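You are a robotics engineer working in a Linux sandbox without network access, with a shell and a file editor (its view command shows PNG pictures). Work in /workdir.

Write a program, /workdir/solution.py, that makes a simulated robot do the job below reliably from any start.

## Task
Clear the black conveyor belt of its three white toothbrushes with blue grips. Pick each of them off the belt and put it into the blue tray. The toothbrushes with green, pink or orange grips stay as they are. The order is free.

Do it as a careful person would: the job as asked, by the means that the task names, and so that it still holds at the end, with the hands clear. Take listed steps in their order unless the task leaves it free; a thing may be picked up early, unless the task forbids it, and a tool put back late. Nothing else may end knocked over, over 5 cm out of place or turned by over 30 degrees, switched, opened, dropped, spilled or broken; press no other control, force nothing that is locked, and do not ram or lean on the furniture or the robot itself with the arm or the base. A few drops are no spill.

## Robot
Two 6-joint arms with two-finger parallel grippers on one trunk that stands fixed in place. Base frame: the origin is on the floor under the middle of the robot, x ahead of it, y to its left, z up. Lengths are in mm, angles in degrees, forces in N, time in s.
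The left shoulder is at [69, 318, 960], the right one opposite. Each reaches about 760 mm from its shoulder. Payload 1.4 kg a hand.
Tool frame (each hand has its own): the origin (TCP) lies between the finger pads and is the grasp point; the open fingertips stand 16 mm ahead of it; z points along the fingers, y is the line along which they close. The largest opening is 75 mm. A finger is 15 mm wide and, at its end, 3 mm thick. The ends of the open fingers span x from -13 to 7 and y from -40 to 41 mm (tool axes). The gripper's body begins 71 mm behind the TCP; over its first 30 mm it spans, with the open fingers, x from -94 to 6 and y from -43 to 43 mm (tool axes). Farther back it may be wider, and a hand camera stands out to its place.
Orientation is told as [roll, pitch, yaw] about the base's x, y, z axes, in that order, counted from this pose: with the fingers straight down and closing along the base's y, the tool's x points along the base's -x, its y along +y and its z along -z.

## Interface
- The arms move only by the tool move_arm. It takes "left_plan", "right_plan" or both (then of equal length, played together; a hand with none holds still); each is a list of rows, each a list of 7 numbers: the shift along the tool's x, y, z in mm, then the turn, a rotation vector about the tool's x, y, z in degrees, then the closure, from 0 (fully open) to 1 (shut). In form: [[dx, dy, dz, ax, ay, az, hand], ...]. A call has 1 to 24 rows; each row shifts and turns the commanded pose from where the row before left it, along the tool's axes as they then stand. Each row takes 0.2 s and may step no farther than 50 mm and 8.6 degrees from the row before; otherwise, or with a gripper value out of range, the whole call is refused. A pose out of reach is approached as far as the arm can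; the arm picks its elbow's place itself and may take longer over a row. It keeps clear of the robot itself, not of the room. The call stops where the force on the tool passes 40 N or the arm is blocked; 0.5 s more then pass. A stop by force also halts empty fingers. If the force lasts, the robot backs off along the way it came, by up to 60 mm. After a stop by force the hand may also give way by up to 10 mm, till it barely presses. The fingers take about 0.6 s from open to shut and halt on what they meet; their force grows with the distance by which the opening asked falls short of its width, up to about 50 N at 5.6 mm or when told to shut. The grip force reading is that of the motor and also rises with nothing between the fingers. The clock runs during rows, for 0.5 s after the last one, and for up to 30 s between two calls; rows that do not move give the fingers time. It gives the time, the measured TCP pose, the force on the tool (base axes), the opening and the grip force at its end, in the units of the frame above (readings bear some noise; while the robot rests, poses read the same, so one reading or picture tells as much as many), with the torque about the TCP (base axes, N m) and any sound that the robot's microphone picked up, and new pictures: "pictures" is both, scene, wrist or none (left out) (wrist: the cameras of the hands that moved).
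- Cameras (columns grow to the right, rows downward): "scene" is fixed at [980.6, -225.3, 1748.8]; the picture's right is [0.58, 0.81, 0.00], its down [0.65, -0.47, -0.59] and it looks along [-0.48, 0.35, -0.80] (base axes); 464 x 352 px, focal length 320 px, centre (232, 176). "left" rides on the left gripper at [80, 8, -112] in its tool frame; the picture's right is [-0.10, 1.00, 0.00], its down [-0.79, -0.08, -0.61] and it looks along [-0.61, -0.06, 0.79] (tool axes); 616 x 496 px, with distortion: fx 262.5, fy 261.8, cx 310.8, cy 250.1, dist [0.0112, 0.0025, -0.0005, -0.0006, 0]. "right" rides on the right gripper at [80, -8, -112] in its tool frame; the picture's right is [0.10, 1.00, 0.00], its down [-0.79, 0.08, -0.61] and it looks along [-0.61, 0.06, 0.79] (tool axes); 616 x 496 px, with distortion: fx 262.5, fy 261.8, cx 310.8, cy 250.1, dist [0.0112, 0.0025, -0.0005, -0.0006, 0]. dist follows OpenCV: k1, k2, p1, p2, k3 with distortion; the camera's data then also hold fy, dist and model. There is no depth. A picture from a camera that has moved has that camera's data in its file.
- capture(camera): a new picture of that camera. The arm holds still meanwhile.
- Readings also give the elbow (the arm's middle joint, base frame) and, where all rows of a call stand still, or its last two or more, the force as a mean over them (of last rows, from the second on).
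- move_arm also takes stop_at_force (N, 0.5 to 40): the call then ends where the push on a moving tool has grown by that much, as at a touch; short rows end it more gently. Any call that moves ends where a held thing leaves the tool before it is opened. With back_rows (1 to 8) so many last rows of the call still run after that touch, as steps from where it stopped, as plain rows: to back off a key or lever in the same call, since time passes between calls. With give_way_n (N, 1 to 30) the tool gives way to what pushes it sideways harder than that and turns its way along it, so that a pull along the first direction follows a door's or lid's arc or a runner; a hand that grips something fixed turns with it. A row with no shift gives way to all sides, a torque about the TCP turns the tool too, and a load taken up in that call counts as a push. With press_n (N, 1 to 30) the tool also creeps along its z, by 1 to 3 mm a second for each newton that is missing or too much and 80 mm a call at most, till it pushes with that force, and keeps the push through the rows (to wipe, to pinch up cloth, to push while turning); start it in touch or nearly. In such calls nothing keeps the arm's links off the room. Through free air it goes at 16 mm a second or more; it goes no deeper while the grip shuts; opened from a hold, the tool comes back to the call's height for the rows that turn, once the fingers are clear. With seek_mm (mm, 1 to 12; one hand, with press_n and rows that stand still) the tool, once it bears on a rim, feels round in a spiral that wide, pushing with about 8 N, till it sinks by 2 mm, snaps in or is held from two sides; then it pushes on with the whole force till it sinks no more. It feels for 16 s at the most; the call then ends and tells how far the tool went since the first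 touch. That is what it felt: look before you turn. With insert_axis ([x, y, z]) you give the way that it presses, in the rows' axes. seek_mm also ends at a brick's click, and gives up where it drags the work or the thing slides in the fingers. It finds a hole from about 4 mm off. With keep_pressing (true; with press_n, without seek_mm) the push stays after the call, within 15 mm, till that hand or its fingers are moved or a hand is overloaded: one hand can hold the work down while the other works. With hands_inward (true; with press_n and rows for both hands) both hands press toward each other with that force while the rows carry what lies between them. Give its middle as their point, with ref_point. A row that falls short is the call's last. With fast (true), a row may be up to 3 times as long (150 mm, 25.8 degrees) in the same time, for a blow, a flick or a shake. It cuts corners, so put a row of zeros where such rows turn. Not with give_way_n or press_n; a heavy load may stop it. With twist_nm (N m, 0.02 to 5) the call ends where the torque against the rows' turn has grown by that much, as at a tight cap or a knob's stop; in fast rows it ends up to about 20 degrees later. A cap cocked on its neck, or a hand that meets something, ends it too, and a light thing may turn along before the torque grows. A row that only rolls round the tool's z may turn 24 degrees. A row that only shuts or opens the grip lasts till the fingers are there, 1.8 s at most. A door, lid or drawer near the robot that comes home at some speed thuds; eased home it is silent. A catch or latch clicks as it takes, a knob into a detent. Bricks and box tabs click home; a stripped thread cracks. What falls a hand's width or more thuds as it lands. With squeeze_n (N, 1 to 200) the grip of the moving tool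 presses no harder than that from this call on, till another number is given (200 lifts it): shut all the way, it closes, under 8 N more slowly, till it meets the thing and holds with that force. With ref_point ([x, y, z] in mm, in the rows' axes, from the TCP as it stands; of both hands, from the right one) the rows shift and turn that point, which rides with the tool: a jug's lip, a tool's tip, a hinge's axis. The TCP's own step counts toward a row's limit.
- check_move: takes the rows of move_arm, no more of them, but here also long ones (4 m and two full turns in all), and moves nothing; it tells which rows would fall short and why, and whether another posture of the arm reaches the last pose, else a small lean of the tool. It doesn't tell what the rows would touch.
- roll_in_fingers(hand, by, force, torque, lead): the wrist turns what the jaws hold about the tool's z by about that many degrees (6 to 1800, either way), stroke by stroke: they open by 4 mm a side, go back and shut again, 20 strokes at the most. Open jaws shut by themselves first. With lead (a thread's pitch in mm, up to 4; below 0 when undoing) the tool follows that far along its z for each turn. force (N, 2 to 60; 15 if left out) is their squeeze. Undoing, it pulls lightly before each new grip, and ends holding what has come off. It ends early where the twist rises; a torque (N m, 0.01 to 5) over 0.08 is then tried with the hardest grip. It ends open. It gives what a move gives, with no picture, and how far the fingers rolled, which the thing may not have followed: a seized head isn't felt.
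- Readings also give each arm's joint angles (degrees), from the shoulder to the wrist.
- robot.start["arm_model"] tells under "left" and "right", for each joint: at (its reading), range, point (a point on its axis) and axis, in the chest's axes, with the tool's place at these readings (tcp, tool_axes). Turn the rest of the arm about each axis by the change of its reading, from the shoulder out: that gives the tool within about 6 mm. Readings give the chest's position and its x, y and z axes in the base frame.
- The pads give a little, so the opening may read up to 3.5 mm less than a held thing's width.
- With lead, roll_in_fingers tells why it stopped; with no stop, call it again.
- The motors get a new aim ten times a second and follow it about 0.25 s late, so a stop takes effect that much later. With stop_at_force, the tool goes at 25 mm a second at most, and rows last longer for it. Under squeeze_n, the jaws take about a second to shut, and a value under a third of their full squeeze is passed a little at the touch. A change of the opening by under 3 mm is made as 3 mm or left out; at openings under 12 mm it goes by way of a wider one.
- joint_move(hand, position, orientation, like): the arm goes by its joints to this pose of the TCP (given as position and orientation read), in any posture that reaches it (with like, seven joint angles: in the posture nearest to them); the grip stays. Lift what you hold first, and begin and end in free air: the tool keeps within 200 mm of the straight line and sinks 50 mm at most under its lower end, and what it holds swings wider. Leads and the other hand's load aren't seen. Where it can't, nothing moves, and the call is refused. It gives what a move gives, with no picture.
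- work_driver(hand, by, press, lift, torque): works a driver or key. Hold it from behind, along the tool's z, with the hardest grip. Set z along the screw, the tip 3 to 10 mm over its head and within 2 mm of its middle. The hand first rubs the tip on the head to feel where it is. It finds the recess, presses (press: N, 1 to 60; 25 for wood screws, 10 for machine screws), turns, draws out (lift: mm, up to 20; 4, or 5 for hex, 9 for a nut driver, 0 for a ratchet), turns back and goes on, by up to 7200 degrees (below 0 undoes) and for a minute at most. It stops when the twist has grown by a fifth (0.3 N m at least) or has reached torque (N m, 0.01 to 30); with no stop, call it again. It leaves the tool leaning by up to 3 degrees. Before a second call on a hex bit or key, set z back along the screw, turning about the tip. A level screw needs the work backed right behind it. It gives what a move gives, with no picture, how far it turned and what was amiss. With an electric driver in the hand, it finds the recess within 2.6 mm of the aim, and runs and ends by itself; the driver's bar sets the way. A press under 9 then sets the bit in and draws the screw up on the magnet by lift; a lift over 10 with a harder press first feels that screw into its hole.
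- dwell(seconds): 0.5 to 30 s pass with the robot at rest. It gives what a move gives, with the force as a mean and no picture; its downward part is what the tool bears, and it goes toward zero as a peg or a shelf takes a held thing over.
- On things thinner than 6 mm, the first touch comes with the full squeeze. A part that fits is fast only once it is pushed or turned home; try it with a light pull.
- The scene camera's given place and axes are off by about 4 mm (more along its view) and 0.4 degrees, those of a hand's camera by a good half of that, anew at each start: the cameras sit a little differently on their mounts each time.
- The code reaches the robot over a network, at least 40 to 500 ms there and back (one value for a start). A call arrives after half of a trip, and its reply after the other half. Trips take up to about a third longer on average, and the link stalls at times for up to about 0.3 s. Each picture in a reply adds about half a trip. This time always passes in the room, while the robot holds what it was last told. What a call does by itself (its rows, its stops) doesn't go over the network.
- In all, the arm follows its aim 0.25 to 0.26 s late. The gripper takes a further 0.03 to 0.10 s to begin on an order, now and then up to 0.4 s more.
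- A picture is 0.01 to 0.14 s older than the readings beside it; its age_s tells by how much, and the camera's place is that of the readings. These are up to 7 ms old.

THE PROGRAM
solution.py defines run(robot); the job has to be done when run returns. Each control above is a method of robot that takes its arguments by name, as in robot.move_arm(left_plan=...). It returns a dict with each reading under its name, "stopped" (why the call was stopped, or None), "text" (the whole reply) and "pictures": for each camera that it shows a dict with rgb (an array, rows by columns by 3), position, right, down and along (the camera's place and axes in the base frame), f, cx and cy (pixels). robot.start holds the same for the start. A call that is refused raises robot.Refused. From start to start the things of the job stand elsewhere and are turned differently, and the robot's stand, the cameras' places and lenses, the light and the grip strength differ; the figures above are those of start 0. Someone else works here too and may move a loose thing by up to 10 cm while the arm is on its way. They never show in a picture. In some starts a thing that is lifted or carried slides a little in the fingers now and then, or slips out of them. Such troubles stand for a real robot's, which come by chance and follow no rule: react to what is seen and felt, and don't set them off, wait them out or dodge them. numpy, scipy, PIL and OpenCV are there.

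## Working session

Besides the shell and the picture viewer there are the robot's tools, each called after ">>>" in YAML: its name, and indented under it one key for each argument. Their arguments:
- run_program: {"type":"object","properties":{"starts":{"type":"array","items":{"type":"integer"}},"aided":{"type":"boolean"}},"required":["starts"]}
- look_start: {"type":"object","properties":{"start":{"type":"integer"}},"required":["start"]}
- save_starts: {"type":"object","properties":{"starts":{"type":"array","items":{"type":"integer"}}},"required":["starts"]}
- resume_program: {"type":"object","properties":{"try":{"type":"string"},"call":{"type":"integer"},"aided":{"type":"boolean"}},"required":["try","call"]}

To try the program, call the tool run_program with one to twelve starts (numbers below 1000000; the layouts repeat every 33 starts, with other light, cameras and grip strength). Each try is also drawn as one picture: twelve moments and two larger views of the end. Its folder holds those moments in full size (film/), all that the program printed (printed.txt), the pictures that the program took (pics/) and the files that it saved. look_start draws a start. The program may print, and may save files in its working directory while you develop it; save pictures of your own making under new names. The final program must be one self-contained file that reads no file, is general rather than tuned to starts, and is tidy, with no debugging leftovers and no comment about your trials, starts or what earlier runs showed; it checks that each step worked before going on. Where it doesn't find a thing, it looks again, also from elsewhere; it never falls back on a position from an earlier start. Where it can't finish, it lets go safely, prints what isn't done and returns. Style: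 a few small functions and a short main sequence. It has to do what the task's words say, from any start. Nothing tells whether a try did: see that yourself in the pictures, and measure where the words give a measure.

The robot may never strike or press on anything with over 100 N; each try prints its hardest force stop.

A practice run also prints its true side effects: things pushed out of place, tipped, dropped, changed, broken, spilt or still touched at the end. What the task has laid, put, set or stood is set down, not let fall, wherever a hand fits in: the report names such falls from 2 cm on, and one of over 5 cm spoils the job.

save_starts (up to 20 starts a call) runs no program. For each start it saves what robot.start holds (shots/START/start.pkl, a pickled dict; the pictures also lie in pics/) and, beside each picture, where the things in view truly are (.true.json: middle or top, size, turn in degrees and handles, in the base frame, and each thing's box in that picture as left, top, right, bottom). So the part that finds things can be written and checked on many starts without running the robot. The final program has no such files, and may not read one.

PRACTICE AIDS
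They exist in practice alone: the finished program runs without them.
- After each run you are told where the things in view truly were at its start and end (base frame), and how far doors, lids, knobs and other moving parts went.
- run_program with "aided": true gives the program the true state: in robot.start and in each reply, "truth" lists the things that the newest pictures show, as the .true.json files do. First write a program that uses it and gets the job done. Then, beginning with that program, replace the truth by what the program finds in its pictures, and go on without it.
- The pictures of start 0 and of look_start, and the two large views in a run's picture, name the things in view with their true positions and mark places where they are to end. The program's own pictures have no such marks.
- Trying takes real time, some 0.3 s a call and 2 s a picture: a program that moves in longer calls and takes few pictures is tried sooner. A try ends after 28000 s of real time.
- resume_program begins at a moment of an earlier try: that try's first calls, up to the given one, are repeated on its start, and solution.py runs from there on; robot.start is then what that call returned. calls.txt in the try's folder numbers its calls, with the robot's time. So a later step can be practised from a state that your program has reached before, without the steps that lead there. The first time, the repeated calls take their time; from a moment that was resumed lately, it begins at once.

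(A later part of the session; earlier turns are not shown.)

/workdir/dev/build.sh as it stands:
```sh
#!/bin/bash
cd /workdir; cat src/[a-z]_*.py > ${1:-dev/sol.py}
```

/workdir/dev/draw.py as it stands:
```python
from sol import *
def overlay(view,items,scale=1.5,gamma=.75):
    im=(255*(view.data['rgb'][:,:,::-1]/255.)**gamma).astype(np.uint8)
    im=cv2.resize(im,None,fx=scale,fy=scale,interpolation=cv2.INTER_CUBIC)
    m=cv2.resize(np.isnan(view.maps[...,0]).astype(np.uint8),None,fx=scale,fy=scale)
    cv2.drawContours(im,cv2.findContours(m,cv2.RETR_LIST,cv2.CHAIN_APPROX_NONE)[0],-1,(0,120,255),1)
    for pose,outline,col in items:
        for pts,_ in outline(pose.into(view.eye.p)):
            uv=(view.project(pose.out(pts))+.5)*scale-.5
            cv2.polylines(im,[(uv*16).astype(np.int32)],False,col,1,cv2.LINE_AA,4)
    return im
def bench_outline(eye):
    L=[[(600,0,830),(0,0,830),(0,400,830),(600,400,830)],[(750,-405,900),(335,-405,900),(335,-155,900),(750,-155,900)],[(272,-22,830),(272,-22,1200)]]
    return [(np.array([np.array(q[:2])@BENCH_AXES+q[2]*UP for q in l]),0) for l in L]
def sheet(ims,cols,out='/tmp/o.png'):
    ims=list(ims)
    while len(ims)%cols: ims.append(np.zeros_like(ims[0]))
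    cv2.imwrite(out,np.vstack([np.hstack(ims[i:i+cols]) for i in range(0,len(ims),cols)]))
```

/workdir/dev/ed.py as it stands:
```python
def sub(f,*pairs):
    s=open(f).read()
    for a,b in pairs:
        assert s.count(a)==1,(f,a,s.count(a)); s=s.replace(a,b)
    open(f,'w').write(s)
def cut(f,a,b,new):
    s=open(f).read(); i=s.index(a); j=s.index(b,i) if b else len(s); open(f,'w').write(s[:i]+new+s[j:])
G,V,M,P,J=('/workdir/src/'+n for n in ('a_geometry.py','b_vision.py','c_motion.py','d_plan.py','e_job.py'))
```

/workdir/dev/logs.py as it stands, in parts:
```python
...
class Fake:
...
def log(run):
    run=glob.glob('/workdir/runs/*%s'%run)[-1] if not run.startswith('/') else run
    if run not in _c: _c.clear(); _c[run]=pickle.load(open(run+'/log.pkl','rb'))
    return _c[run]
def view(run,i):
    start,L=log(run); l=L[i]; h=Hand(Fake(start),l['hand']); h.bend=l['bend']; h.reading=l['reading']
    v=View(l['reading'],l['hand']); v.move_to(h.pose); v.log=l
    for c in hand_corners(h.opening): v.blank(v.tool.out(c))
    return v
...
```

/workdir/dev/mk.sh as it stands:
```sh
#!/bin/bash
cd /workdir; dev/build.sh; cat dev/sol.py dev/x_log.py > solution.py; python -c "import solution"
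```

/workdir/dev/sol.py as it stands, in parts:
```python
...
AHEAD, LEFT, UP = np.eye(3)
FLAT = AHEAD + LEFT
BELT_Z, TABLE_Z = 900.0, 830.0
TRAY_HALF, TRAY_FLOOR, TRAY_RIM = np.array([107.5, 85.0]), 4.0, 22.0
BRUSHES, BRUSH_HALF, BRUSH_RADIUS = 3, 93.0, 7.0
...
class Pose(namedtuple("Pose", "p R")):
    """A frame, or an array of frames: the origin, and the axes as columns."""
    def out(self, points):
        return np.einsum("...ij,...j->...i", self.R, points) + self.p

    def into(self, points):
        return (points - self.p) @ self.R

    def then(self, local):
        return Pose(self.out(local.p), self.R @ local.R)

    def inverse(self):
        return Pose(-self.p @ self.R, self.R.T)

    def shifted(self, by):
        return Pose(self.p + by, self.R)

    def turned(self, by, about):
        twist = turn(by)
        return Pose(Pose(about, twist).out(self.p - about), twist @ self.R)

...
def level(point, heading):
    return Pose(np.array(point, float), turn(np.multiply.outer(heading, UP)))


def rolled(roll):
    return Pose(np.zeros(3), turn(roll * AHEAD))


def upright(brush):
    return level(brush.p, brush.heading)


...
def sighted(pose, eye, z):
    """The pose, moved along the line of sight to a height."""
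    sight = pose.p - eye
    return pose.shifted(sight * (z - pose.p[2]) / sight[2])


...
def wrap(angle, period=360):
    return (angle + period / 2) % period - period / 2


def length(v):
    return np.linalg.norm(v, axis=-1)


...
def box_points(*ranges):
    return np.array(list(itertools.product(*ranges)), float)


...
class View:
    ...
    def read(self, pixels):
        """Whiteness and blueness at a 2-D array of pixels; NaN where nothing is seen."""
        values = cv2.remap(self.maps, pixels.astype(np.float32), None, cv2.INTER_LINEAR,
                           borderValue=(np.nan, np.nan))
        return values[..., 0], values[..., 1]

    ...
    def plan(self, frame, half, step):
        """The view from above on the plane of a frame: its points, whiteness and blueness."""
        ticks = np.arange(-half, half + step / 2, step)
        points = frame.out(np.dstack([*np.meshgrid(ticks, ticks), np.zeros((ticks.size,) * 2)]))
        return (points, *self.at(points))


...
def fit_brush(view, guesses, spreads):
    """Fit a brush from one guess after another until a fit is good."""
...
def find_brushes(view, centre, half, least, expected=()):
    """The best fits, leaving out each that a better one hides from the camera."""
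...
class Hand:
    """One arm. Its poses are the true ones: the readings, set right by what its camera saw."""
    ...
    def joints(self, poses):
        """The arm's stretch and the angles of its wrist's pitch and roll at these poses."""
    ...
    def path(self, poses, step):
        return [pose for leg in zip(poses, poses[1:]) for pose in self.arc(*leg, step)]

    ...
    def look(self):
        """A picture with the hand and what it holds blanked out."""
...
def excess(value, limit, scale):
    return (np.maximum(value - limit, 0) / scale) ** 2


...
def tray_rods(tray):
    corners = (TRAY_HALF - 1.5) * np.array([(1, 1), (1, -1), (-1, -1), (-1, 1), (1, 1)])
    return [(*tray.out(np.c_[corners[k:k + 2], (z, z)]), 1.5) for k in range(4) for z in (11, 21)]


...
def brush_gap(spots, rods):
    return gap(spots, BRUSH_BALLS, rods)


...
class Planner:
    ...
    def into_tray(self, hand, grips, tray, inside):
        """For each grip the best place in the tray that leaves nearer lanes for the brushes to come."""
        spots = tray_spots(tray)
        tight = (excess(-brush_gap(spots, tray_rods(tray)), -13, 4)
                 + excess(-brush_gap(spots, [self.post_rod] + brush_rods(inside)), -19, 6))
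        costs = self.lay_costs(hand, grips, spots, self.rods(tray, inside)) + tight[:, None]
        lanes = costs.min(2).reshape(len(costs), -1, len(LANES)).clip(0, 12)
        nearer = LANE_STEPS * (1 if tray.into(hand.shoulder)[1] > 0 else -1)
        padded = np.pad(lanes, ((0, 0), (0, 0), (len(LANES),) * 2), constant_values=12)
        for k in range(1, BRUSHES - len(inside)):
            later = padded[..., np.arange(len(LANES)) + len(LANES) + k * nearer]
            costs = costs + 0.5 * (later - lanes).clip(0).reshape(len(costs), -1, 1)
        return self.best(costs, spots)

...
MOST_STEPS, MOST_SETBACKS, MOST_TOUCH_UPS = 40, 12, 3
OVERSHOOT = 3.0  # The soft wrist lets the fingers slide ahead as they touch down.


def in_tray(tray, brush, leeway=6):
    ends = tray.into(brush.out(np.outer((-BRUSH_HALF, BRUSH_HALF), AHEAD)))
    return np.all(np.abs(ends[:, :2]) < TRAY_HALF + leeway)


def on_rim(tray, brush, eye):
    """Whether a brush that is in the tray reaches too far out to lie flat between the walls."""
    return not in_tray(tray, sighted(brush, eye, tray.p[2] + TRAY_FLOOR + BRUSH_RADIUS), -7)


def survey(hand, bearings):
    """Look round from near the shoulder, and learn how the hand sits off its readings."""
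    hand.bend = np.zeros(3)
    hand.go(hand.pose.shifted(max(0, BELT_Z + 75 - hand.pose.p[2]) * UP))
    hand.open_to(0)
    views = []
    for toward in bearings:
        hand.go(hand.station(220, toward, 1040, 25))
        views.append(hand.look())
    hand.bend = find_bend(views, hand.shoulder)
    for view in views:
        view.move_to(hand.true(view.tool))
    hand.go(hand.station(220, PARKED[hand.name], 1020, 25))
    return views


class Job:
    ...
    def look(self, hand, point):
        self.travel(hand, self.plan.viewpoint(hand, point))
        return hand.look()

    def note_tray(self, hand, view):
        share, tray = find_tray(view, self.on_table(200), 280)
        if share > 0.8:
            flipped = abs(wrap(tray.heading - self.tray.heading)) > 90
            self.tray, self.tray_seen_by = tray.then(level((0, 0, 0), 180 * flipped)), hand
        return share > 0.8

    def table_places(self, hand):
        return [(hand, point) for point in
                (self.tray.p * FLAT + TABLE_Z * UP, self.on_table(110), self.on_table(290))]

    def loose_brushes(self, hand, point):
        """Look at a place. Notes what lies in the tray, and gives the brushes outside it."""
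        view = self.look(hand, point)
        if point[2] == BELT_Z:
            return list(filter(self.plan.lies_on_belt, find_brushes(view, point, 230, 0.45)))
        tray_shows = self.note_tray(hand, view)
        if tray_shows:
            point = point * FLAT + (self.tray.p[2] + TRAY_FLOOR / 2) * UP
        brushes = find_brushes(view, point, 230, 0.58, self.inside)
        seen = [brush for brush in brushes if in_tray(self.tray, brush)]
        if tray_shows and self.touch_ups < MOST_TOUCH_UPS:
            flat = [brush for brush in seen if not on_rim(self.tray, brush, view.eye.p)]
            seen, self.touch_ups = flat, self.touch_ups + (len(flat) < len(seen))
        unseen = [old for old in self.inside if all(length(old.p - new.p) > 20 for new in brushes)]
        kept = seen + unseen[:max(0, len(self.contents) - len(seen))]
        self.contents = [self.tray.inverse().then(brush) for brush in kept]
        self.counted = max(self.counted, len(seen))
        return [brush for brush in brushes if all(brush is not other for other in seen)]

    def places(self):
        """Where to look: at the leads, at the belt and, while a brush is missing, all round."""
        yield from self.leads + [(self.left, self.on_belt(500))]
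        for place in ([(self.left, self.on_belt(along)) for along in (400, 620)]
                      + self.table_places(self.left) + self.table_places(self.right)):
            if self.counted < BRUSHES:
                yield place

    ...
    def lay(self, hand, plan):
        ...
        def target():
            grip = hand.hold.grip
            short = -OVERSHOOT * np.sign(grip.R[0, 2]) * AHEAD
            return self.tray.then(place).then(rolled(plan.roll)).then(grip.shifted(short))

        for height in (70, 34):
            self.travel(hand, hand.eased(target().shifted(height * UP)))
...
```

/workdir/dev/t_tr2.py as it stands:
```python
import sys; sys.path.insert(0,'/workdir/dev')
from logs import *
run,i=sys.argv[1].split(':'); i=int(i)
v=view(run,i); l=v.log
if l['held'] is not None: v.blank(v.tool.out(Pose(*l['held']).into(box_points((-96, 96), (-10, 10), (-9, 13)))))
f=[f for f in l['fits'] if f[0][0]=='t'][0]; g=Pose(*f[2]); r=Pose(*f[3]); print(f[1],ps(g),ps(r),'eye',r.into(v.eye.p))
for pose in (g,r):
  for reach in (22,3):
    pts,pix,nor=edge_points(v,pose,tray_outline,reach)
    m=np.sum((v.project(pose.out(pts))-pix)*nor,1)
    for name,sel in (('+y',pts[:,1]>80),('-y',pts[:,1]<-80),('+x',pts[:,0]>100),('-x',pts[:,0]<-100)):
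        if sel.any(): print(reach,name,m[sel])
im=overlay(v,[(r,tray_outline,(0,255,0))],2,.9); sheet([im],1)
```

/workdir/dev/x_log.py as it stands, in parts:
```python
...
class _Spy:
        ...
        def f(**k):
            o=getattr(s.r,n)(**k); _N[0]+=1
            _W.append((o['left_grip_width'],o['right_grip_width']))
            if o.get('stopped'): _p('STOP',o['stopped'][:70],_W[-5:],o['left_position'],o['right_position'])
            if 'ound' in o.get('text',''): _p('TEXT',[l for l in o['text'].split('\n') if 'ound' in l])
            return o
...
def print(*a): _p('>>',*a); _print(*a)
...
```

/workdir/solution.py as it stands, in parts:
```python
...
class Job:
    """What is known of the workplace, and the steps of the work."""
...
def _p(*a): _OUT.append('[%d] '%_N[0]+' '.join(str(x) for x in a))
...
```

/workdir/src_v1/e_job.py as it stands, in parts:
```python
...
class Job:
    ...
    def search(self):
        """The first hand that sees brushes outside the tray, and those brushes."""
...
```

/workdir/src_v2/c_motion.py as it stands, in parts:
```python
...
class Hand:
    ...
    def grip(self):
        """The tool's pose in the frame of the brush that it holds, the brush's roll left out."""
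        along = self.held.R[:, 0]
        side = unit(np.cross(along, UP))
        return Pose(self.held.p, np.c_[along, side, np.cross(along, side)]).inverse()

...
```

View /tmp/o.png

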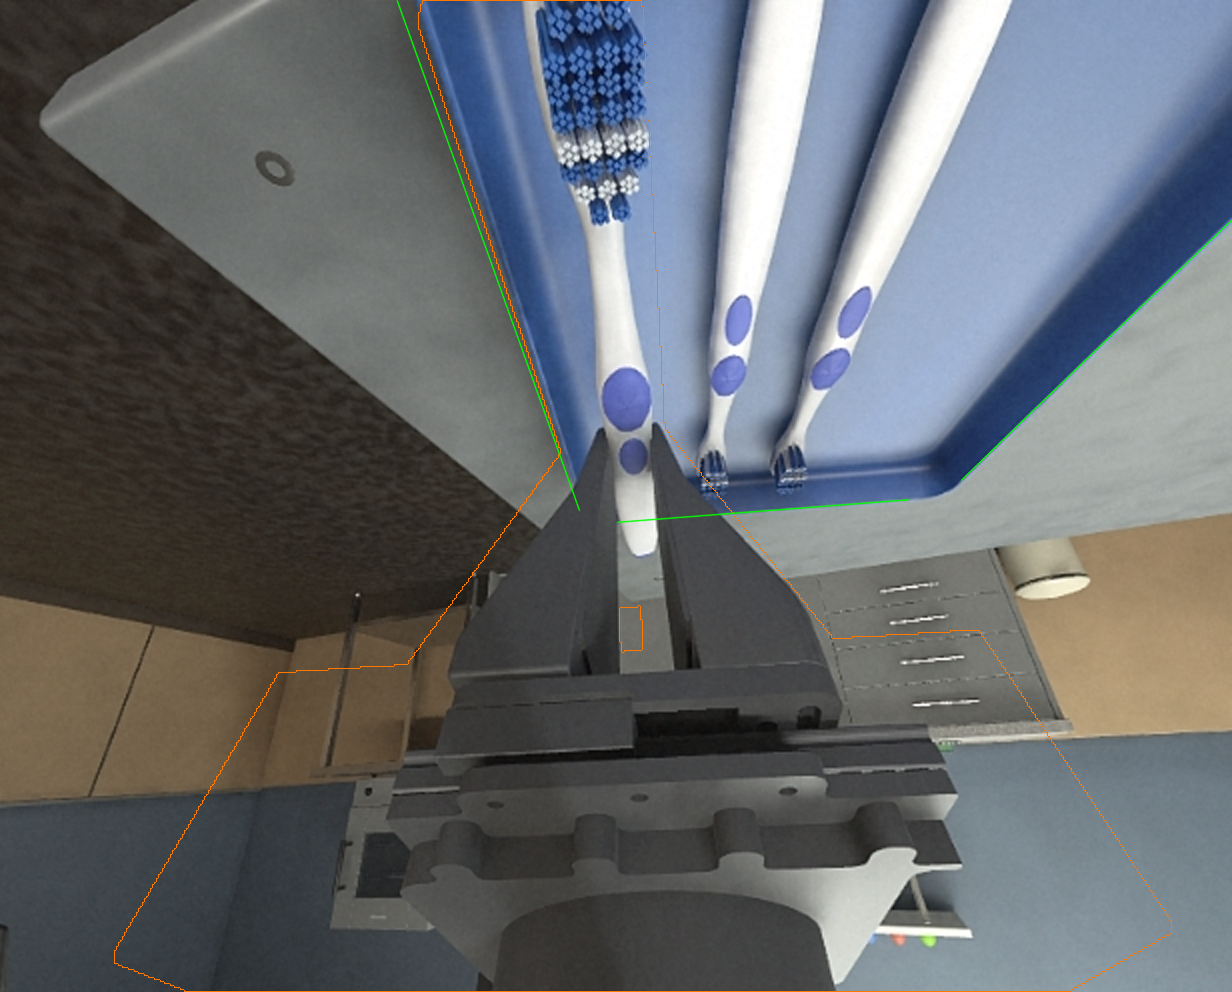

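```bash
cd /workdir; cat > dev/t_lay2.py <<'EOF'
import sys,re,glob; sys.path.insert(0,'/workdir/dev')
from logs import *
P=r'\((-?\d+),(-?\d+),(-?\d+) h(-?\d+) p(-?\d+) r(-?\d+)\)'
def pose(m): v=list(map(float,m)); return level(v[:3],v[3])
rows=[]
for run in sorted(sum([glob.glob('/workdir/runs/%s_*'%a) for a in sys.argv[1:]],[])):
    T=open(run+'/trace.txt').read().split('\n'); st=None; tt=[]; start,L=log(run)
    for l in T:
        if 'choose' in l: hand=l.split()[2]; grip=re.search(r'grip\((-?\d+),(-?\d+),(-?\d+) t(-?\d+)',l).groups()
        if ' lay ' in l: place=pose(re.search(P,l).groups()); st='lay' if abs(place.p[0])<30 and abs(place.p[1])<70 else None; tt=[]; roll=int(l.split()[-1])
        if 'Setback' in l: st=None
        if st and 'ttray' in l: tt.append((int(l.split()[1][1:]),float(l.split()[3]),pose(re.search(P,l).groups())))
        if st=='lay' and 'lower' in l: st='laid'; low=l.split(' rot')[0].split()[-1]
        if st=='laid' and 'brushes' in l:
            i=int(l.split()[1][1:]); F=L[i]['fits']; v=view(run,i)
            tray=[Pose(*f[3]) for f in F if f[0][0]=='t'][-1]; B=[sighted(Pose(*f[3]),v.eye.p,tray.p[2]+11) for f in F if f[0][0]=='b' and f[1]>.6]
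            if abs(wrap(tray.heading-tt[-1][2].heading))>90: tray=tray.then(level((0,0,0),180))
            want=tray.then(place)
            if B:
                b=min(B,key=lambda b:length(want.p-b.p)); sg=np.sign(int(grip[3])); e=want.into(b.p)*[sg,sg,1]
                k=L[tt[-1][0]]; h=Hand(Fake(start),k['hand']); h.bend=k['bend']; h.reading=k['reading']; s,p,r=h.joints(h.pose.shifted(-34*UP))
                reach=length((h.pose.p-h.shoulder)*FLAT)
                rows.append((s,reach,p,r,int(grip[3]),int(grip[0]),place.p[1],roll,tt[-1][1],*map(float,low.split('/')),e[0],e[1],int(run.split('start')[1]),hand=='left'))
            st=None
rows=np.array(sorted(rows)); print('stretch reach pitch roll tilt s lane roll share lowx lowy lowz ex ey start left')
for r in rows: print(' '.join('%5.0f'%x for x in r[:8]),'%5.2f'%r[8],' '.join('%5.1f'%x for x in r[9:14]),'%4d %d'%tuple(r[14:]))
np.save('/tmp/lay.npy',rows)
EOF
python dev/t_lay2.py 016 019
```

```text
stretch reach pitch roll tilt s lane roll share lowx lowy lowz ex ey start left
  405   491    23     7    30   -26    51     0  0.93   1.0   0.0   3.0  -0.3  -2.7   72 1
  416   496    26   -19   -35    17    60    10  0.55   3.0   1.0   4.2  -8.9   2.1  100 1
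  428   470    40    37    30   -41    60    10  1.00  -0.0  -0.0   1.8   0.2  -1.7  106 1
  432   493    35     4    25   -25    17     0  0.98   2.0  -0.0   3.3  -1.0  -1.4   72 1
  433   494    35     3    25   -25    17     0  0.98   0.0   0.0   3.3   0.0  -0.3  105 1
  437   498    36    -2    25   -25   -34     0  0.96  -1.0  -1.0   3.3  -3.2  -2.5   72 1
  439   520    35    53   -30    16    26    10  1.00   1.0  -2.0   1.7  -2.4  -3.1   75 1
  445   506    41    51   -35    17    43     0  1.00   1.0  -2.0   4.5  -5.9   0.4  108 1
  445   564    26   -58    25   -40    26    20  1.00  -0.0   2.0   0.6  -0.3   6.5  109 0
  446   524    35    43    25   -25    -9   -10  0.92   0.0  -1.0   4.1  -0.6  -7.3   73 1
  448   580    29    90    20   -24     0   -30  0.95   0.0  -1.0   3.9  -0.0  -5.7   78 1
  451   473    62   107   -30    16    60    10  0.83   1.0  -1.0   3.8   0.5  -1.9   79 1
  452   612    13   -41    35   -27    -8    30  1.00   0.0   1.0   3.8  -2.3   7.2  101 1
  454   528    39    54   -25    15     9    10  0.93  -1.0   1.0   3.0  -5.8  -1.0  108 1
  456   586    33    93    20   -24    -8   -30  0.98  -0.0  -0.0   3.2  -4.9  -4.9  103 0
  456   586    30    90    20   -24    -8   -30  0.92   0.0  -4.0   5.5  -0.9 -11.4  111 1
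  456   497    45     7    20   -24    51     0  0.89  -1.0   0.0   3.6   0.1   0.9  105 1
  456   567    37   -79   -35     2    17   -20  0.93   0.0   1.0   4.3   0.5   6.4   81 1
  457   545    42    90    20   -24    34   -20  0.97   0.0   1.0   4.1  -2.0  -0.1   78 1
  458   546    41   -81   -20   -31   -17   -20  0.64   0.0   1.0   2.2  -0.1   7.4   79 1
  459   517    41   -21   -25     0    59     0  0.57   0.0   0.0   3.1  -9.6   1.4  100 1
  459   499    48    50   -40     2    60   -10  0.85   2.0  -1.0   3.8  -7.8  -2.9   75 1
  459   498    46    -1    20   -24   -26     0  1.00  -0.0  -1.0   2.5  -3.2  -1.0  105 1
  459   577    32    59    30   -41    26   -20  1.00   2.0  -2.0   3.2   2.7  -4.7   82 1
  460   510    45    38   -25    15    26     0  0.95  -0.0  -1.0   2.5   0.5  -2.5  106 1
  461   600    24   -64    25   -10    26    30  0.85  -0.0  -1.0   3.7  -2.8   6.2   97 1
  462   519    42   -22   -25     0    60     0  0.55   1.0   0.0   3.6  -8.9   3.8  100 1
  462   518    43    33   -25   -15    60     0  0.87   1.0  -1.0   3.4  -3.6  -1.8   73 1
  463   567    39   -72    30   -11    25    20  0.98   0.0   1.0   3.9  -1.7   2.5   83 1
  463   540    39    41   -25     0    -8    10  0.93   0.0  -1.0   1.5   4.4  -6.5  106 1
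  463   564    37    53   -35    17    59    10  0.85   1.0  -1.0   1.8  -1.3  -0.6   82 1
  464   551    47    93    20   -24    26   -20  0.98  -1.0  -5.0   3.0  -3.6  -8.9  103 0
  464   614    24    61    30   -26    -8   -30  1.00   1.0  -0.0   4.3   0.5  -7.0   82 1
  464   603    29   -71   -25     0    -8   -30  0.72   0.0   7.0   6.3  -0.3  13.9   83 1
  465   569    35   -62    25   -10    59    20  0.89   1.0   0.0   3.0  -3.1   2.9   97 1
  466   532    51   -80   -35    17    51   -10  0.98  -1.0   1.0   3.3   0.2   3.7   81 1
  466   600    25   -14    40   -57    -8    10  1.00   4.0   1.0   6.0   4.1   3.1   80 1
  467   504    49   -25    20   -24    26     0  1.00   1.0   1.0   3.0  -2.3   4.7  100 1
  468   559    47    90   -25     0    26    20  0.91  -1.0  -4.0   4.6  -0.7  -5.7  103 0
  468   648    12   -57    40   -67    -8    30  1.00   3.0   8.0   7.4   7.5  15.2   77 1
  468   636    15   -54    35   -57    17    30  1.00   3.0   7.0   7.5   4.4  14.9   77 1
  469   523    45   -28    25   -25    -8     0  0.97   0.0  -0.0   3.3  -1.2   3.9  100 1
  469   647    13   -57    40   -67    -8    30  1.00   2.0   5.0   6.3   7.2  11.2  110 1
  469   623    22   -55    30   -41    26    30  1.02   1.0   2.0   3.7  -2.2   9.4  104 1
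  469   544    47   -69   -35     2    60   -10  0.97   0.0   1.0   0.3  -4.3   1.4   83 1
  469   579    32   -33    35   -42    25    10  1.00   1.0   1.0   1.9  -1.6   0.6  101 1
  471   523    46    37   -25     0    26     0  0.93   1.0  -0.0   4.3  -1.9  -3.2   73 1
  471   561    37   -28    35   -42    60     0  0.98  -0.0   1.0   3.9   0.3  -0.6  101 1
  473   638    17   -54    35   -42    25    30  0.98   3.0   5.0   5.9   3.2  12.1  110 1
  474   607    24    -8    40   -67   -26    10  1.00   3.0   1.0   2.0   3.1   2.6  107 0
  474   637    21   -59    35   -72    -9    30  1.00  -0.0   1.0   4.1   2.3   8.2  104 1
  474   513    61    98    15    -8    17   -10  0.72  -1.0  -1.0   4.3   2.6   0.6   79 1
  475   566    41   -52   -30    16    51   -10  0.96  -1.0   0.0   3.0  -2.7   0.2  109 0
  475   595    34   -59    30   -41    -8    20  1.00   0.0   1.0   4.0  -4.3   3.4  109 0
  476   577    39    55   -25     0   -34    20  0.85   3.0  -6.0   5.5   1.2 -13.1  108 1
  477   613    24   -11    40   -67     8    10  1.00   2.0   1.0   3.2   1.5   3.3  107 0
  478   611    30   -51   -35    32    51   -20  1.00   1.0  -0.0   2.6  -1.4   5.1  104 1
  478   565    49    91    25   -10    17   -20  0.95   0.0  -1.0   4.0  -5.5  -5.1  111 1
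  478   643    15   -28   -40    32    17   -30  1.00   3.0   3.0   4.8   5.5   5.9   98 1
  479   618    22    21   -40    27   -26    10  0.98   1.0  -0.0   4.0   4.5  -5.4  102 1
  479   638    23   -66   -35     2    -9   -30  0.74   1.0   6.0   5.0  -0.8   8.8   97 1
  480   600    28    25    35   -57     8   -10  1.00   1.0  -1.0   3.8   0.9  -8.0  102 1
  481   587    44   -82    35   -27    -9    20  1.00  -0.0   5.0   4.3  -1.5  10.4   81 1
  481   610    25    15   -40    27   -60     0  0.90   2.0  -0.0   3.6  -1.6  -5.2  102 1
  482   609    40    95    15    -8   -34   -30  0.51  -3.0  -7.0   4.4  -4.6 -12.1   78 1
  483   526    55    57   -25    15    -8     0  0.99   3.0  -4.0   8.0   8.8  -4.6   75 1
  483   622    29   -49    35   -42    51    20  0.98   4.0   5.0   4.9   5.1   7.7  110 1
  483   650    16   -29   -40    32    -9   -30  0.98   4.0   1.0   4.1   3.1   4.9   98 1
  484   614    38    89    15   -23   -34   -30  0.81  -1.0  -6.0   6.3  -0.4 -14.9  111 1
  486   634    23   -20   -40    32    42   -20  1.00   2.0   2.0   4.2   3.7   6.5   98 1
  487   614    32   -11   -40    27    25   -10  1.01   6.0   1.0   6.1   5.8   2.3   80 1
```

```bash
cd /workdir; cat > dev/t_slope.py <<'EOF'
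import sys,re,glob; sys.path.insert(0,'/workdir/dev')
from logs import *
def one(run,i):
    l=log(run)[1][i]; v=view(run,i); F=l['fits']; tray=[Pose(*f[3]) for f in F if f[0][0]=='t'][-1]; out=[]
    for f in F:
        if f[0][0]=='b' and f[1]>.6 and in_tray(tray,Pose(*f[3])):
            b=sighted(Pose(*f[3]),v.eye.p,tray.p[2]+11); q=tray.inverse().then(b); res=[]
            for slope in (0,5.5,-5.5):
                g=b.turned(slope*upright(b).R[:,1],b.p); g=sighted(g,v.eye.p,tray.p[2]+11+9*(slope!=0))
                s,p=fit_brush(v,[g],(10,10,1.5,10,0.3,10)); res.append('%.2f/%.0f'%(s,tray.into(p.p)[0]))
            s,p=fit_brush(v,[b],(10,10,6,10,5,10)); p=tray.inverse().then(p)
            out.append('y%3.0f x%5.1f h%4.0f %s free %.2f sl%5.1f z%3.0f x%3.0f|'%(q.p[1],q.p[0],q.heading,' '.join(res),s,np.degrees(np.arcsin(p.R[2,0])),p.p[2],p.p[0]))
    for o in sorted(out): print(run[-12:],i,o)
for a in sys.argv[1:]:
    run,ii=a.split(':')
    for i in ii.split(','): one(run,int(i))
EOF
python dev/t_slope.py 016_start75:32 018_start75:7,8,9,12,18 019_start100:25,35,41 016_start77:20 016_start98:25 016_start83:25
```

```text
016_start75 32 y 23 x -2.5 h-180 0.86/-3 0.75/-6 0.79/-8 free 0.86 sl  0.3 z 13 x -4|
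016_start75 32 y 57 x -7.8 h-176 0.72/-9 0.65/-12 0.82/-13 free 0.82 sl  5.2 z 19 x-13|
016_start75 32 y-16 x-18.7 h-175 0.87/-18 0.68/-8 0.87/-21 free 0.88 sl -1.5 z  8 x-18|
018_start75 7 y 23 x -1.9 h-180 0.86/-2 0.77/-5 0.80/-7 free 0.87 sl  1.2 z 15 x -4|
018_start75 7 y 58 x -7.7 h-177 0.73/-10 0.65/-12 0.84/-12 free 0.84 sl  5.7 z 20 x-12|
018_start75 8 y 23 x -2.9 h-180 0.85/-3 0.76/-6 0.79/-10 free 0.86 sl  0.0 z 13 x -4|
018_start75 8 y 57 x -7.8 h-176 0.73/-9 0.66/-11 0.82/-14 free 0.82 sl  5.1 z 20 x-14|
018_start75 8 y-16 x-18.5 h-176 0.82/-18 0.68/-10 0.83/-22 free 0.84 sl -0.7 z  9 x-17|
018_start75 9 y -4 x-14.5 h 176 0.71/-11 0.53/-18 0.81/-21 free 0.81 sl  4.9 z 18 x-20|
018_start75 9 y 24 x -3.4 h 179 0.89/-3 0.66/-6 0.80/-15 free 0.89 sl -0.8 z 10 x -2|
018_start75 9 y 64 x -6.9 h 178 0.76/-2 0.57/-8 0.84/-14 free 0.85 sl  4.2 z 14 x-10|
018_start75 12 y -5 x-13.7 h 177 0.70/-9 0.50/-18 0.80/-22 free 0.80 sl  5.0 z 17 x-20|
018_start75 12 y 24 x -3.3 h 179 0.89/-3 0.67/-10 0.83/-17 free 0.89 sl -0.4 z 11 x -3|
018_start75 12 y 64 x -6.3 h 179 0.77/-1 0.51/-8 0.84/-14 free 0.87 sl  4.4 z 14 x -9|
018_start75 18 y 23 x -3.7 h 179 0.89/-3 0.65/-10 0.82/-17 free 0.89 sl -0.2 z 11 x -4|
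018_start75 18 y 62 x-11.0 h 179 0.82/-10 0.67/-17 0.74/-22 free 0.82 sl -1.0 z  8 x -7|
018_start75 18 y-53 x -4.4 h 180 0.95/-6 0.73/-16 0.92/-15 free 0.91 sl -0.8 z 10 x -7|
019_start100 25 y 22 x  2.5 h 179 0.94/4 0.82/13 0.88/2 free 0.95 sl  5.5 z  5 x -3|
019_start100 25 y 58 x  8.9 h   1 0.83/8 0.60/13 0.76/17 free 0.83 sl -0.8 z  7 x  6|
019_start100 25 y-11 x  1.2 h 180 0.93/3 0.79/12 0.84/1 free 0.94 sl  6.0 z  5 x -5|
019_start100 35 y 23 x  2.0 h 179 0.94/4 0.76/12 0.88/1 free 0.95 sl  5.5 z  6 x -3|
019_start100 35 y 58 x  9.6 h   0 0.83/8 0.72/13 0.77/16 free 0.83 sl -1.0 z  6 x  6|
019_start100 35 y-10 x  0.8 h 180 0.94/3 0.82/11 0.88/1 free 0.93 sl  5.8 z  5 x -4|
019_start100 41 y -8 x  0.8 h 180 0.94/3 0.85/11 0.89/1 free 0.95 sl  5.4 z  6 x -4|
019_start100 41 y 25 x  1.8 h 180 0.95/4 0.80/12 0.91/1 free 0.93 sl  5.3 z  6 x -2|
019_start100 41 y 56 x  8.9 h   0 0.84/9 0.60/12 0.79/16 free 0.85 sl -0.4 z  8 x  7|
016_start77 20 y  2 x -4.4 h-180 0.87/-3 0.82/12 0.72/-2 free 0.81 sl  2.8 z  9 x -9|
016_start77 20 y-22 x -7.1 h 179 0.82/-5 0.69/9 0.79/-7 free 0.85 sl  4.6 z  5 x-16|
016_start98 25 y 11 x -5.1 h   1 0.83/-5 0.69/4 0.74/10 free 0.84 sl -1.6 z  4 x-13|
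016_start98 25 y 36 x -3.7 h   1 0.82/-4 0.64/2 0.74/12 free 0.84 sl -2.0 z  3 x-13|
016_start98 25 y-14 x -3.1 h   1 0.78/-4 0.62/3 0.72/12 free 0.80 sl -2.2 z  2 x-15|
016_start83 25 y 22 x  0.9 h-180 0.94/1 0.86/4 0.88/1 free 0.94 sl  4.0 z 10 x  1|
016_start83 25 y 59 x  4.3 h  -1 0.91/4 0.72/7 0.83/8 free 0.91 sl  2.0 z 14 x  7|
016_start83 25 y-22 x -0.4 h  -1 0.82/-1 0.70/2 0.75/3 free 0.82 sl -0.2 z  8 x -2|
```

```bash
cd /workdir/dev; cat > /tmp/e3.py <<'EOF'
from ed import *
cut(J,'def in_tray(','def survey(','')
sub(J,('''OVERSHOOT = 3.0  # The soft wrist lets the fingers slide ahead as they touch down.


''','''
# The soft wrist lets the fingers slide ahead as they touch down: the arm's reach, and how far.
OVERSHOOT = (540.0, 650.0), (0.5, 7.0)


'''),
('''            short = -OVERSHOOT * np.sign(grip.R[0, 2]) * AHEAD
            return self.tray.then(place).then(rolled(plan.roll)).then(grip.shifted(short))
''','''            grip = hand.hold.grip
            pose = self.tray.then(place).then(rolled(plan.roll)).then(grip)
            slide = np.interp(length((pose.p - hand.shoulder) * FLAT), *OVERSHOOT)
            return pose.shifted(-slide * np.sign(grip.R[0, 2]) * plan.spot.R[:, 0])
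'''),('''            grip = hand.hold.grip
            grip = hand.hold.grip
''','''            grip = hand.hold.grip
'''))
cut(J,'    def loose_brushes(','    def places(','''    def loose_brushes(self, hand, point):
        """Look at a place. Notes what lies in the tray, and gives the brushes outside it."""
        view = self.look(hand, point)
        if point[2] == BELT_Z:
            return list(filter(self.plan.lies_on_belt, find_brushes(view, point, 230, 0.45)))
        tray_shows = self.note_tray(hand, view)
        if tray_shows:
            point = point * FLAT + (self.tray.p[2] + TRAY_FLOOR / 2) * UP
        brushes = find_brushes(view, point, 230, 0.58, self.inside)
        laid = [brush for brush in brushes if in_tray(self.tray, brush)]
        if tray_shows and length(point - self.tray.p) < 110:
            if self.touch_ups < MOST_TOUCH_UPS:
                flat = [brush for brush in laid if not on_rim(view, self.tray, brush)]
                laid, self.touch_ups = flat, self.touch_ups + (len(flat) < len(laid))
            self.note_contents(laid, brushes)
        self.counted = max(self.counted, len(laid))
        return [brush for brush in brushes if all(brush is not other for other in laid)]

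''')
sub(J,('''    def table_places(''','''    def note_contents(self, laid, seen):
        """Keep the brushes seen in the tray, and those laid there that the picture hides."""
        hidden = [old for old in self.inside if all(length(old.p - new.p) > 20 for new in seen)]
        kept = laid + hidden[:max(0, len(self.contents) - len(laid))]
        self.contents = [self.tray.inverse().then(brush) for brush in kept]

    def table_places('''))
s=open(V).read()
s+='''

def in_tray(tray, brush, leeway=6):
    ends = tray.into(brush.out(np.outer((-BRUSH_HALF, BRUSH_HALF), AHEAD)))
    return np.all(np.abs(ends[:, :2]) < TRAY_HALF + leeway)


def on_rim(view, tray, brush):
    """Whether a brush in the tray reaches over a wall, or is seen to slope up to one."""
    floor = tray.p[2] + TRAY_FLOOR + BRUSH_RADIUS
    flat = sighted(brush, view.eye.p, floor)
    if in_tray(tray, flat, -10):
        return False
    sloped = [sighted(brush.turned(slope * upright(brush).R[:, 1], brush.p), view.eye.p, floor + 9)
              for slope in (5.5, -5.5)]
    shares = [fit_brush(view, [pose], (10, 10, 1.5, 10, 0.3, 10))[0] for pose in (flat, *sloped)]
    return max(shares) > shares[0] + 0.03 or not in_tray(tray, flat, -2)
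'''
open(V,'w').write(s)
sub(M,('box_points((-96, 96), (-10, 10), (-9, 13))','box_points((-95, 95), (-7.5, 7.5), (-7, 10))'))
sub(P,('''        tight = (excess(-brush_gap(spots, tray_rods(tray)), -13, 4)
''','''        tight = (excess(-brush_gap(spots, tray_rods(tray)), -13, 4)
                 + excess(np.abs(tray.into(spots.p)[:, 1]), 30, 25)
'''))
EOF
PYTHONPATH=. python /tmp/e3.py; cd ..; dev/mk.sh; sed -i 's/(-96, 96), (-10, 10), (-9, 13)/(-95, 95), (-7.5, 7.5), (-7, 10)/' dev/t_tr2.py; for s in 107 109 110; do echo == $s; grep -v "track 0\.[89]\|width\|bend\|ttray\| tray \|route" runs/019_start$s/trace.txt | cut -c1-200; done
```

```text
== 107
[16] #4 brushes 0.96(504,452,906 h31 p0 r0) 0.95(489,549,907 h39 p0 r2) 0.81(583,391,903 h-130 p0 r1)
[16] choose left (504,452,906 h31 p0 r0) grip(-24,0,10 t20 r0)
[29] lower -0/1/16.9 1/0/12.5 1/-0/8.5 1/-0/3.4 1/-0/0.5 1/-0/0.3 1/-0/0.1 1/-0/0.3 rot [-0.1 -1.1 -0.2] Fz 5.3
[35] lay 6.7 (-191,125,8 h28 p1 r1) roll -10
[46] lower 1/-0/18.2 1/-1/14.0 1/-0/8.3 0/-1/8.1 1/-0/7.8 0/-1/7.6 1/-1/8.2 rot [-0.6 -0.4 -0.2] Fz 2.9
[52] #11 brushes 0.89(498,6,833 h40 p0 r-5)
[52] choose right (498,6,833 h40 p0 r-5) grip(-72,0,9 t40 r0)
[55] #12 brushes 0.91(496,5,839 h40 p0 r-0)
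[55] choose right (496,5,839 h40 p0 r-0) grip(-67,0,9 t40 r0)
[68] lower 2/-0/17.5 2/-0/13.4 0/1/7.1 1/-0/2.2 0/-0/0.1 0/-0/-0.2 0/0/-0.6 0/0/-0.1 rot [-0.3 -0.7 -0.2] Fz 5.3
[72] lay 0.7 (0,8,11 h-0 p-0 r-0) roll 10
[74] #16 held 0.98 grip(-65,0,9 t40 r0) nominal 0.90
[80] lower -0/3/16.7 0/2/12.9 0/1/8.0 2/1/3.2 rot [ 0.4 -0.4  0.1] Fz 1.5
[86] #18 brushes 1.13(702,-76,844 h11 p0 r-1)
[89] #19 brushes 0.97(489,549,907 h39 p0 r2) 0.79(583,391,903 h-130 p0 r1)
[89] choose left (489,549,907 h39 p0 r2) grip(-24,0,10 t20 r0)
[102] lower -0/-2/18.2 0/-1/13.1 -0/-0/6.9 1/-0/4.2 0/1/-0.1 0/1/-0.3 0/1/-0.4 0/1/0.0 rot [-0.3 -1.1 -0.2] Fz -0.8
[108] lay 6.7 (-192,126,8 h28 p1 r1) roll -10
[119] lower 1/1/18.7 1/1/13.8 0/-0/8.3 -0/-0/8.2 0/-0/7.9 -0/-0/7.7 1/-0/8.3 rot [-0.4 -0.4  0. ] Fz 3.2
[125] #26 brushes 1.01(707,-72,832 h12 p0 r1) 0.89(499,7,833 h40 p0 r-5)
[125] choose right (499,7,833 h40 p0 r-5) grip(-72,0,9 t40 r0)
[128] #27 brushes 1.04(702,-67,840 h11 p0 r-4) 0.91(496,6,839 h40 p0 r0)
[128] choose right (496,6,839 h40 p0 r0) grip(-67,0,9 t40 r0)
[141] lower 2/-0/16.8 2/-0/12.3 0/0/7.4 -0/1/2.7 1/-0/-0.1 1/-0/-0.4 1/-1/-0.9 1/-0/-0.4 rot [-0.3 -1.1 -0.2] Fz 6.7
[145] lay 0.6 (-0,-26,11 h-0 p0 r-0) roll 10
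[147] #31 held 0.98 grip(-65,0,9 t40 r0) nominal 0.92
[149] #32 held 0.98 grip(-65,0,9 t40 r0) nominal 0.86
[155] lower 1/-1/20.1 0/-0/16.4 1/1/14.1 -0/1/7.3 1/1/4.8 3/1/2.0 rot [ 0.2 -0.8  0.1] Fz 2.5
[161] #33 brushes 1.14(709,-108,845 h11 p0 r-0) 1.10(702,-74,844 h11 p0 r-0)
[164] #34 brushes 0.78(583,392,903 h-130 p0 r1)
[164] choose left (583,392,903 h-130 p0 r1) grip(17,0,10 t-35 r0)
[178] lower 0/2/17.2 1/-0/15.0 1/-0/13.4 1/-0/13.0 1/-0/12.7 1/-0/12.4 1/0/12.1 1/0/11.9 -5/4/14.1 rot [ 0.1 -0.7 -0.1] Fz -1.7
[178] >> Setback: the fingers came down on something
[181] #37 brushes 0.81(581,393,903 h-130 p0 r2)
[181] choose left (581,393,903 h-130 p0 r2) grip(-28,0,9 t-40 r0)
[193] lower 0/-0/18.4 -0/-0/14.5 -0/-0/10.7 0/0/3.1 -0/0/2.7 0/1/2.2 0/0/2.6 rot [-0.  -1.   0.1] Fz 3.2
[198] STOP stopped in row 6 (left hand): the held thing left the tool; the comman [(12.1, 0.0), (12.1, 0.0), (12.1, 0.0), (12.1, 0.0), (0.0, 0.0)] [461.4, 327.4, 978.3] [282.8, -315.3, 1018.7]
[198] >> Setback: the left hand was stopped: stopped in row 6 (left hand): the held thing left the tool; the commanded pose is now the measured one
[200] #41 brushes
[202] #42 brushes
[204] #43 brushes
[206] #44 brushes
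[208] #45 brushes 1.03(717,-102,834 h12 p0 r-4) 1.02(708,-68,834 h12 p0 r-2)
[210] #46 brushes 1.02(706,-74,833 h12 p0 r1) 1.00(716,-110,833 h12 p0 r-3)
[212] #47 brushes 1.08(706,-71,834 h12 p0 r-4) 1.05(714,-105,835 h12 p0 r-3)
[215] #48 brushes 1.15(701,-74,844 h11 p0 r1) 1.13(708,-108,844 h11 p0 r1)
[217] #49 brushes 1.09(705,-104,844 h11 p0 r0) 1.04(703,-69,841 h11 p0 r-4)
[219] #50 brushes 1.15(705,-111,845 h11 p0 r-2) 1.12(700,-77,843 h11 p0 r-1)
[220] >> Not done: only 2 of the 3 brushes were seen in the tray.
== 109
[16] #4 brushes 0.89(552,477,909 h45 p0 r-5) 0.88(487,622,907 h-135 p0 r0) 0.87(541,558,910 h60 p0 r-4)
[16] choose left (552,477,909 h45 p0 r-5) grip(-25,0,10 t25 r0)
[28] lower 0/2/16.5 1/1/13.2 1/-0/8.6 0/0/2.5 1/-1/1.8 1/-0/1.3 1/-0/1.7 rot [-0.4 -0.7 -0.3] Fz 2.3
[34] lay 4.9 (241,-74,9 h-106 p1 r0) roll 0
[46] lower -4/-0/18.1 -1/-1/13.4 -0/-2/8.4 0/-2/4.7 0/-1/-0.6 0/-1/-0.8 0/-2/-1.0 0/-2/-0.6 rot [-1.  -0.1 -0.4] Fz 2.2
[52] #11 brushes 0.91(497,66,836 h38 p0 r-11)
[52] choose right (497,66,836 h38 p0 r-11) grip(-41,0,10 t30 r0)
[55] #12 brushes 0.90(496,67,841 h37 p0 r-2)
[55] choose right (496,67,841 h37 p0 r-2) grip(-41,0,10 t30 r0)
[69] lower 3/-1/18.7 1/-1/12.6 1/-0/9.7 -0/-0/4.3 0/0/0.2 1/0/-1.5 1/0/-2.0 1/0/-2.4 1/0/-1.9 rot [ 0.2 -1.   0.2] Fz 5.6
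[73] lay 1.3 (0,-8,11 h180 p-0 r0) roll 20
[74] STOP stopped in row 1 (right hand): the held thing left the tool; the comma [(0.0, 12.2), (0.0, 12.2), (0.0, 12.2), (0.0, 4.3), (0.0, 0.0)] [236.1, 427.8, 1018.2] [458.6, 42.3, 887.6]
[74] >> Setback: the right hand was stopped: stopped in row 1 (right hand): the held thing left the tool; the commanded pose is now the measured one
[77] #16 brushes
[79] #17 brushes 0.89(484,61,842 h41 p0 r-0)
[79] choose right (484,61,842 h41 p0 r-0) grip(-41,0,10 t30 r0)
[92] lower 0/-1/16.5 2/-1/13.8 -1/-0/6.8 0/-0/3.2 1/-1/-1.2 1/-1/-1.6 1/-1/-2.0 1/-1/-1.5 rot [-0.2 -0.8 -0.2] Fz 4.3
[96] lay 1.2 (0,-8,11 h180 p0 r-0) roll 20
[100] #22 held 0.97 grip(-39,0,10 t30 r0) nominal 0.84
[104] lower -2/0/14.7 -1/2/13.5 -1/1/8.0 0/1/4.0 rot [ 0.6 -0.1  0.1] Fz 1.5
[110] #23 brushes 1.02(652,-110,843 h-29 p0 r-11)
[113] #24 brushes 0.87(486,622,907 h-135 p0 r0) 0.87(541,558,910 h60 p0 r-3)
[113] choose left (541,558,910 h60 p0 r-3) grip(-41,0,10 t30 r0)
[126] lower -0/-0/18.6 0/-1/14.8 0/-0/8.8 0/0/3.9 0/-0/1.8 1/0/1.5 1/1/1.2 1/1/1.6 rot [-0.2 -0.9 -0.1] Fz 1.6
[132] lay 4.4 (241,-74,10 h-106 p1 r1) roll 0
[144] lower -3/-3/17.7 -0/-1/12.3 -0/-1/7.8 -0/-1/3.7 -0/-2/-1.0 -0/-2/-1.4 -0/-1/-1.7 -0/-1/-1.4 rot [-0.9  0.3 -0.4] Fz 3.0
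[150] #31 brushes 0.91(500,66,836 h40 p0 r-12) -0.55(648,-110,841 h-30 p0 r2)
[150] choose right (500,66,836 h40 p0 r-12) grip(-40,0,10 t25 r0)
[153] #32 brushes 0.93(661,-111,837 h-30 p0 r10) 0.91(498,67,841 h39 p0 r-2)
[153] choose right (498,67,841 h39 p0 r-2) grip(-40,0,10 t25 r0)
[166] lower 1/-1/18.6 1/-1/13.9 1/-1/9.4 -0/-0/3.6 -0/0/-0.6 0/0/-2.3 0/0/-2.6 0/0/-2.2 rot [-0.1 -1.   0.1] Fz 2.8
[170] lay 1.0 (0,26,11 h180 p-0 r-0) roll 20
[172] #36 held 0.97 grip(-39,0,10 t31 r0) nominal 0.02
[174] #37 held 0.96 grip(-39,0,10 t31 r0) nominal -0.02
[182] lower 4/-3/20.8 1/-1/19.4 0/1/18.7 0/2/16.4 0/1/13.2 0/0/9.2 -0/1/5.2 -0/2/0.6 rot [ 0.8 -0.2  0. ] Fz 1.8
[188] #38 brushes 1.03(637,-141,844 h-35 p0 r-4) 1.00(654,-111,841 h-30 p0 r-13)
[191] #39 brushes 0.87(486,622,907 h-135 p0 r0)
[191] choose left (486,622,907 h-135 p0 r0) grip(1,0,10 t-30 r0)
[203] lower -1/-3/16.2 1/-2/13.5 0/-1/7.7 0/-1/2.2 0/-1/2.0 0/-1/1.6 0/-1/2.0 rot [-0.2 -0.6 -0.2] Fz 2.8
[209] lay 4.7 (241,-76,10 h74 p-1 r-1) roll 0
[222] lower -1/-3/19.9 0/-2/15.3 -1/0/7.9 -0/-0/4.7 -0/0/0.5 -0/-1/-1.8 -0/-1/-2.2 -0/-1/-2.3 0/-1/-2.0 rot [-0.7 -0.1 -0.2] Fz 4.2
[228] #46 brushes 0.83(635,-138,844 h-35 p0 r2) 0.80(499,65,834 h-139 p0 r11) -0.51(649,-112,842 h-30 p0 r-8)
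[228] choose right (499,65,834 h-139 p0 r11) grip(16,0,10 t-30 r0)
[231] #47 brushes 0.97(662,-111,836 h-30 p0 r12) 0.85(496,69,840 h-140 p0 r3)
[231] choose right (496,69,840 h-140 p0 r3) grip(16,0,10 t-30 r0)
[244] lower 2/-2/16.4 1/-1/11.2 1/-1/6.8 1/-1/3.0 1/-0/-1.6 1/-1/-2.1 1/-1/-2.3 1/-1/-1.7 rot [ 0.1 -1.1 -0.1] Fz 4.0
[248] lay 0.8 (-0,51,11 h0 p-0 r-0) roll -10
[256] lower -1/2/18.9 -1/1/14.7 0/2/9.9 -1/0/3.0 rot [0.6 0.  0.4] Fz 2.1
[262] #53 brushes 1.01(654,-108,840 h-29 p0 r-11) 0.96(635,-139,844 h-34 p0 r6) 0.92(620,-162,841 h148 p0 r-7)
[265] #54 brushes
[266] >> Done: the brushes lie in the blue tray.
== 110
[16] #4 brushes 0.94(435,523,911 h45 p0 r1) 0.91(415,627,913 h77 p0 r1) 0.80(506,495,909 h71 p0 r-2)
[16] choose left (435,523,911 h45 p0 r1) grip(-67,0,9 t40 r0)
[29] lower -5/2/12.6 -2/1/6.4 2/-1/6.6 3/-1/3.2 3/-1/0.0 4/-0/-0.3 4/0/-0.7 4/0/-0.2 rot [ 0.2 -1.   0.3] Fz 5.3
[35] lay 2.7 (0,-8,11 h180 p-0 r0) roll 30
[37] #9 held 0.96 grip(-69,0,9 t40 r0) nominal 0.89
[39] #10 held 0.96 grip(-69,0,9 t40 r0) nominal 0.93
[46] lower -2/1/20.8 -1/1/15.4 -0/0/11.0 1/0/6.3 2/2/6.0 2/4/5.9 2/5/6.3 rot [ 2.1 -0.7  0.2] Fz -0.2
[52] #11 brushes 1.01(685,-43,843 h-74 p0 r-9) -0.48(702,-53,831 h-82 p0 r56)
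[54] #12 brushes 0.91(414,629,913 h78 p0 r1) 0.79(505,497,909 h71 p0 r-2)
[54] choose left (414,629,913 h78 p0 r1) grip(-42,0,10 t35 r0)
[66] lower 1/-3/18.9 1/-2/13.7 -1/-0/6.8 -1/-0/3.5 -0/-0/2.4 0/0/2.1 -0/0/2.5 rot [-0.3 -0.3 -0.5] Fz 3.6
[70] lay 2.4 (0,25,11 h180 p0 r-0) roll 30
[73] #16 held 0.98 grip(-44,0,10 t35 r0) nominal 0.92
[75] #17 held 0.97 grip(-44,0,10 t35 r0) nominal 0.93
[83] lower -2/3/24.4 -0/0/19.9 0/-1/15.1 0/-1/7.8 1/1/5.8 2/3/5.4 3/5/5.4 3/5/5.9 rot [ 2.  -1.1 -0.1] Fz 1.1
[89] #18 brushes 0.96(690,-41,840 h-75 p0 r-12) 0.85(655,-45,842 h-76 p0 r12)
[91] #19 brushes 0.78(505,497,909 h71 p0 r-2)
[91] choose left (505,497,909 h71 p0 r-2) grip(-57,0,10 t35 r0)
[106] lower 2/-0/22.2 1/-0/15.7 1/-1/13.5 1/-0/13.1 1/-0/12.6 1/1/12.5 1/0/11.8 1/0/11.3 1/1/11.1 1/1/12.7 rot [-0.6 -2.7 -0. ] Fz 0.3
[106] >> Setback: the fingers came down on something
[109] #22 brushes 0.83(505,496,910 h71 p0 r-2)
[109] choose left (505,496,910 h71 p0 r-2) grip(-71,0,10 t30 r0)
[122] lower 1/-0/21.6 1/-0/17.2 -0/0/11.6 0/-1/9.2 1/-1/8.8 1/-0/8.5 1/0/8.0 1/1/8.8 rot [-0.4 -1.4 -0.3] Fz 2.4
[125] STOP stopped in row 2 (left hand): the held thing left the tool; the comman [(27.7, 0.0), (27.7, 0.0), (8.4, 0.0), (8.4, 0.0), (0.0, 0.0)] [483.3, 422.4, 940.3] [275.5, -316.6, 1018.2]
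[125] >> Setback: the left hand was stopped: stopped in row 2 (left hand): the held thing left the tool; the commanded pose is now the measured one
[128] #26 brushes 0.83(508,495,911 h70 p0 r-1)
[128] choose left (508,495,911 h70 p0 r-1) grip(-42,0,10 t35 r0)
[142] lower -0/2/20.4 -0/0/18.8 1/-1/14.8 1/-0/10.3 0/0/5.5 0/0/1.6 0/0/1.5 1/1/0.8 1/1/1.3 rot [ 0.5 -1.2 -0. ] Fz 3.3
[146] lay 2.5 (0,51,11 h180 p0 r-0) roll 20
[159] lower -3/3/24.1 0/1/18.3 -0/0/12.4 0/-0/7.7 1/1/4.6 2/3/4.9 4/5/4.5 4/5/4.9 rot [ 1.7 -1.2  0.1] Fz 2.2
[165] #32 brushes 1.09(654,-46,842 h-76 p0 r8) 0.99(626,-57,842 h-70 p0 r9) 0.99(686,-40,842 h-74 p0 r-1)
[167] #33 brushes
[168] >> Done: the brushes lie in the blue tray.
```

```bash
cd /workdir; dev/mk.sh; cat >> solution.py <<'EOF'

_ways=Job.ways_on; _K=[0]
def _inj(s,h,g,*a):
    if len(g.p)==1:
        k=_K[0]; _K[0]+=1
        d={0:((55,-65,0),10),2:((-30,-20,0),0),4:((10,-85,0),-8),6:((60,10,0),0)}.get(k)
        if d: s.tray=s.tray.turned(d[1]*UP,s.tray.p).shifted(np.array(d[0])); _p('INJECT',d)
    return _ways(s,h,g,*a)
Job.ways_on=_inj
EOF
python -c "import solution"
```

```text
(no output)
```

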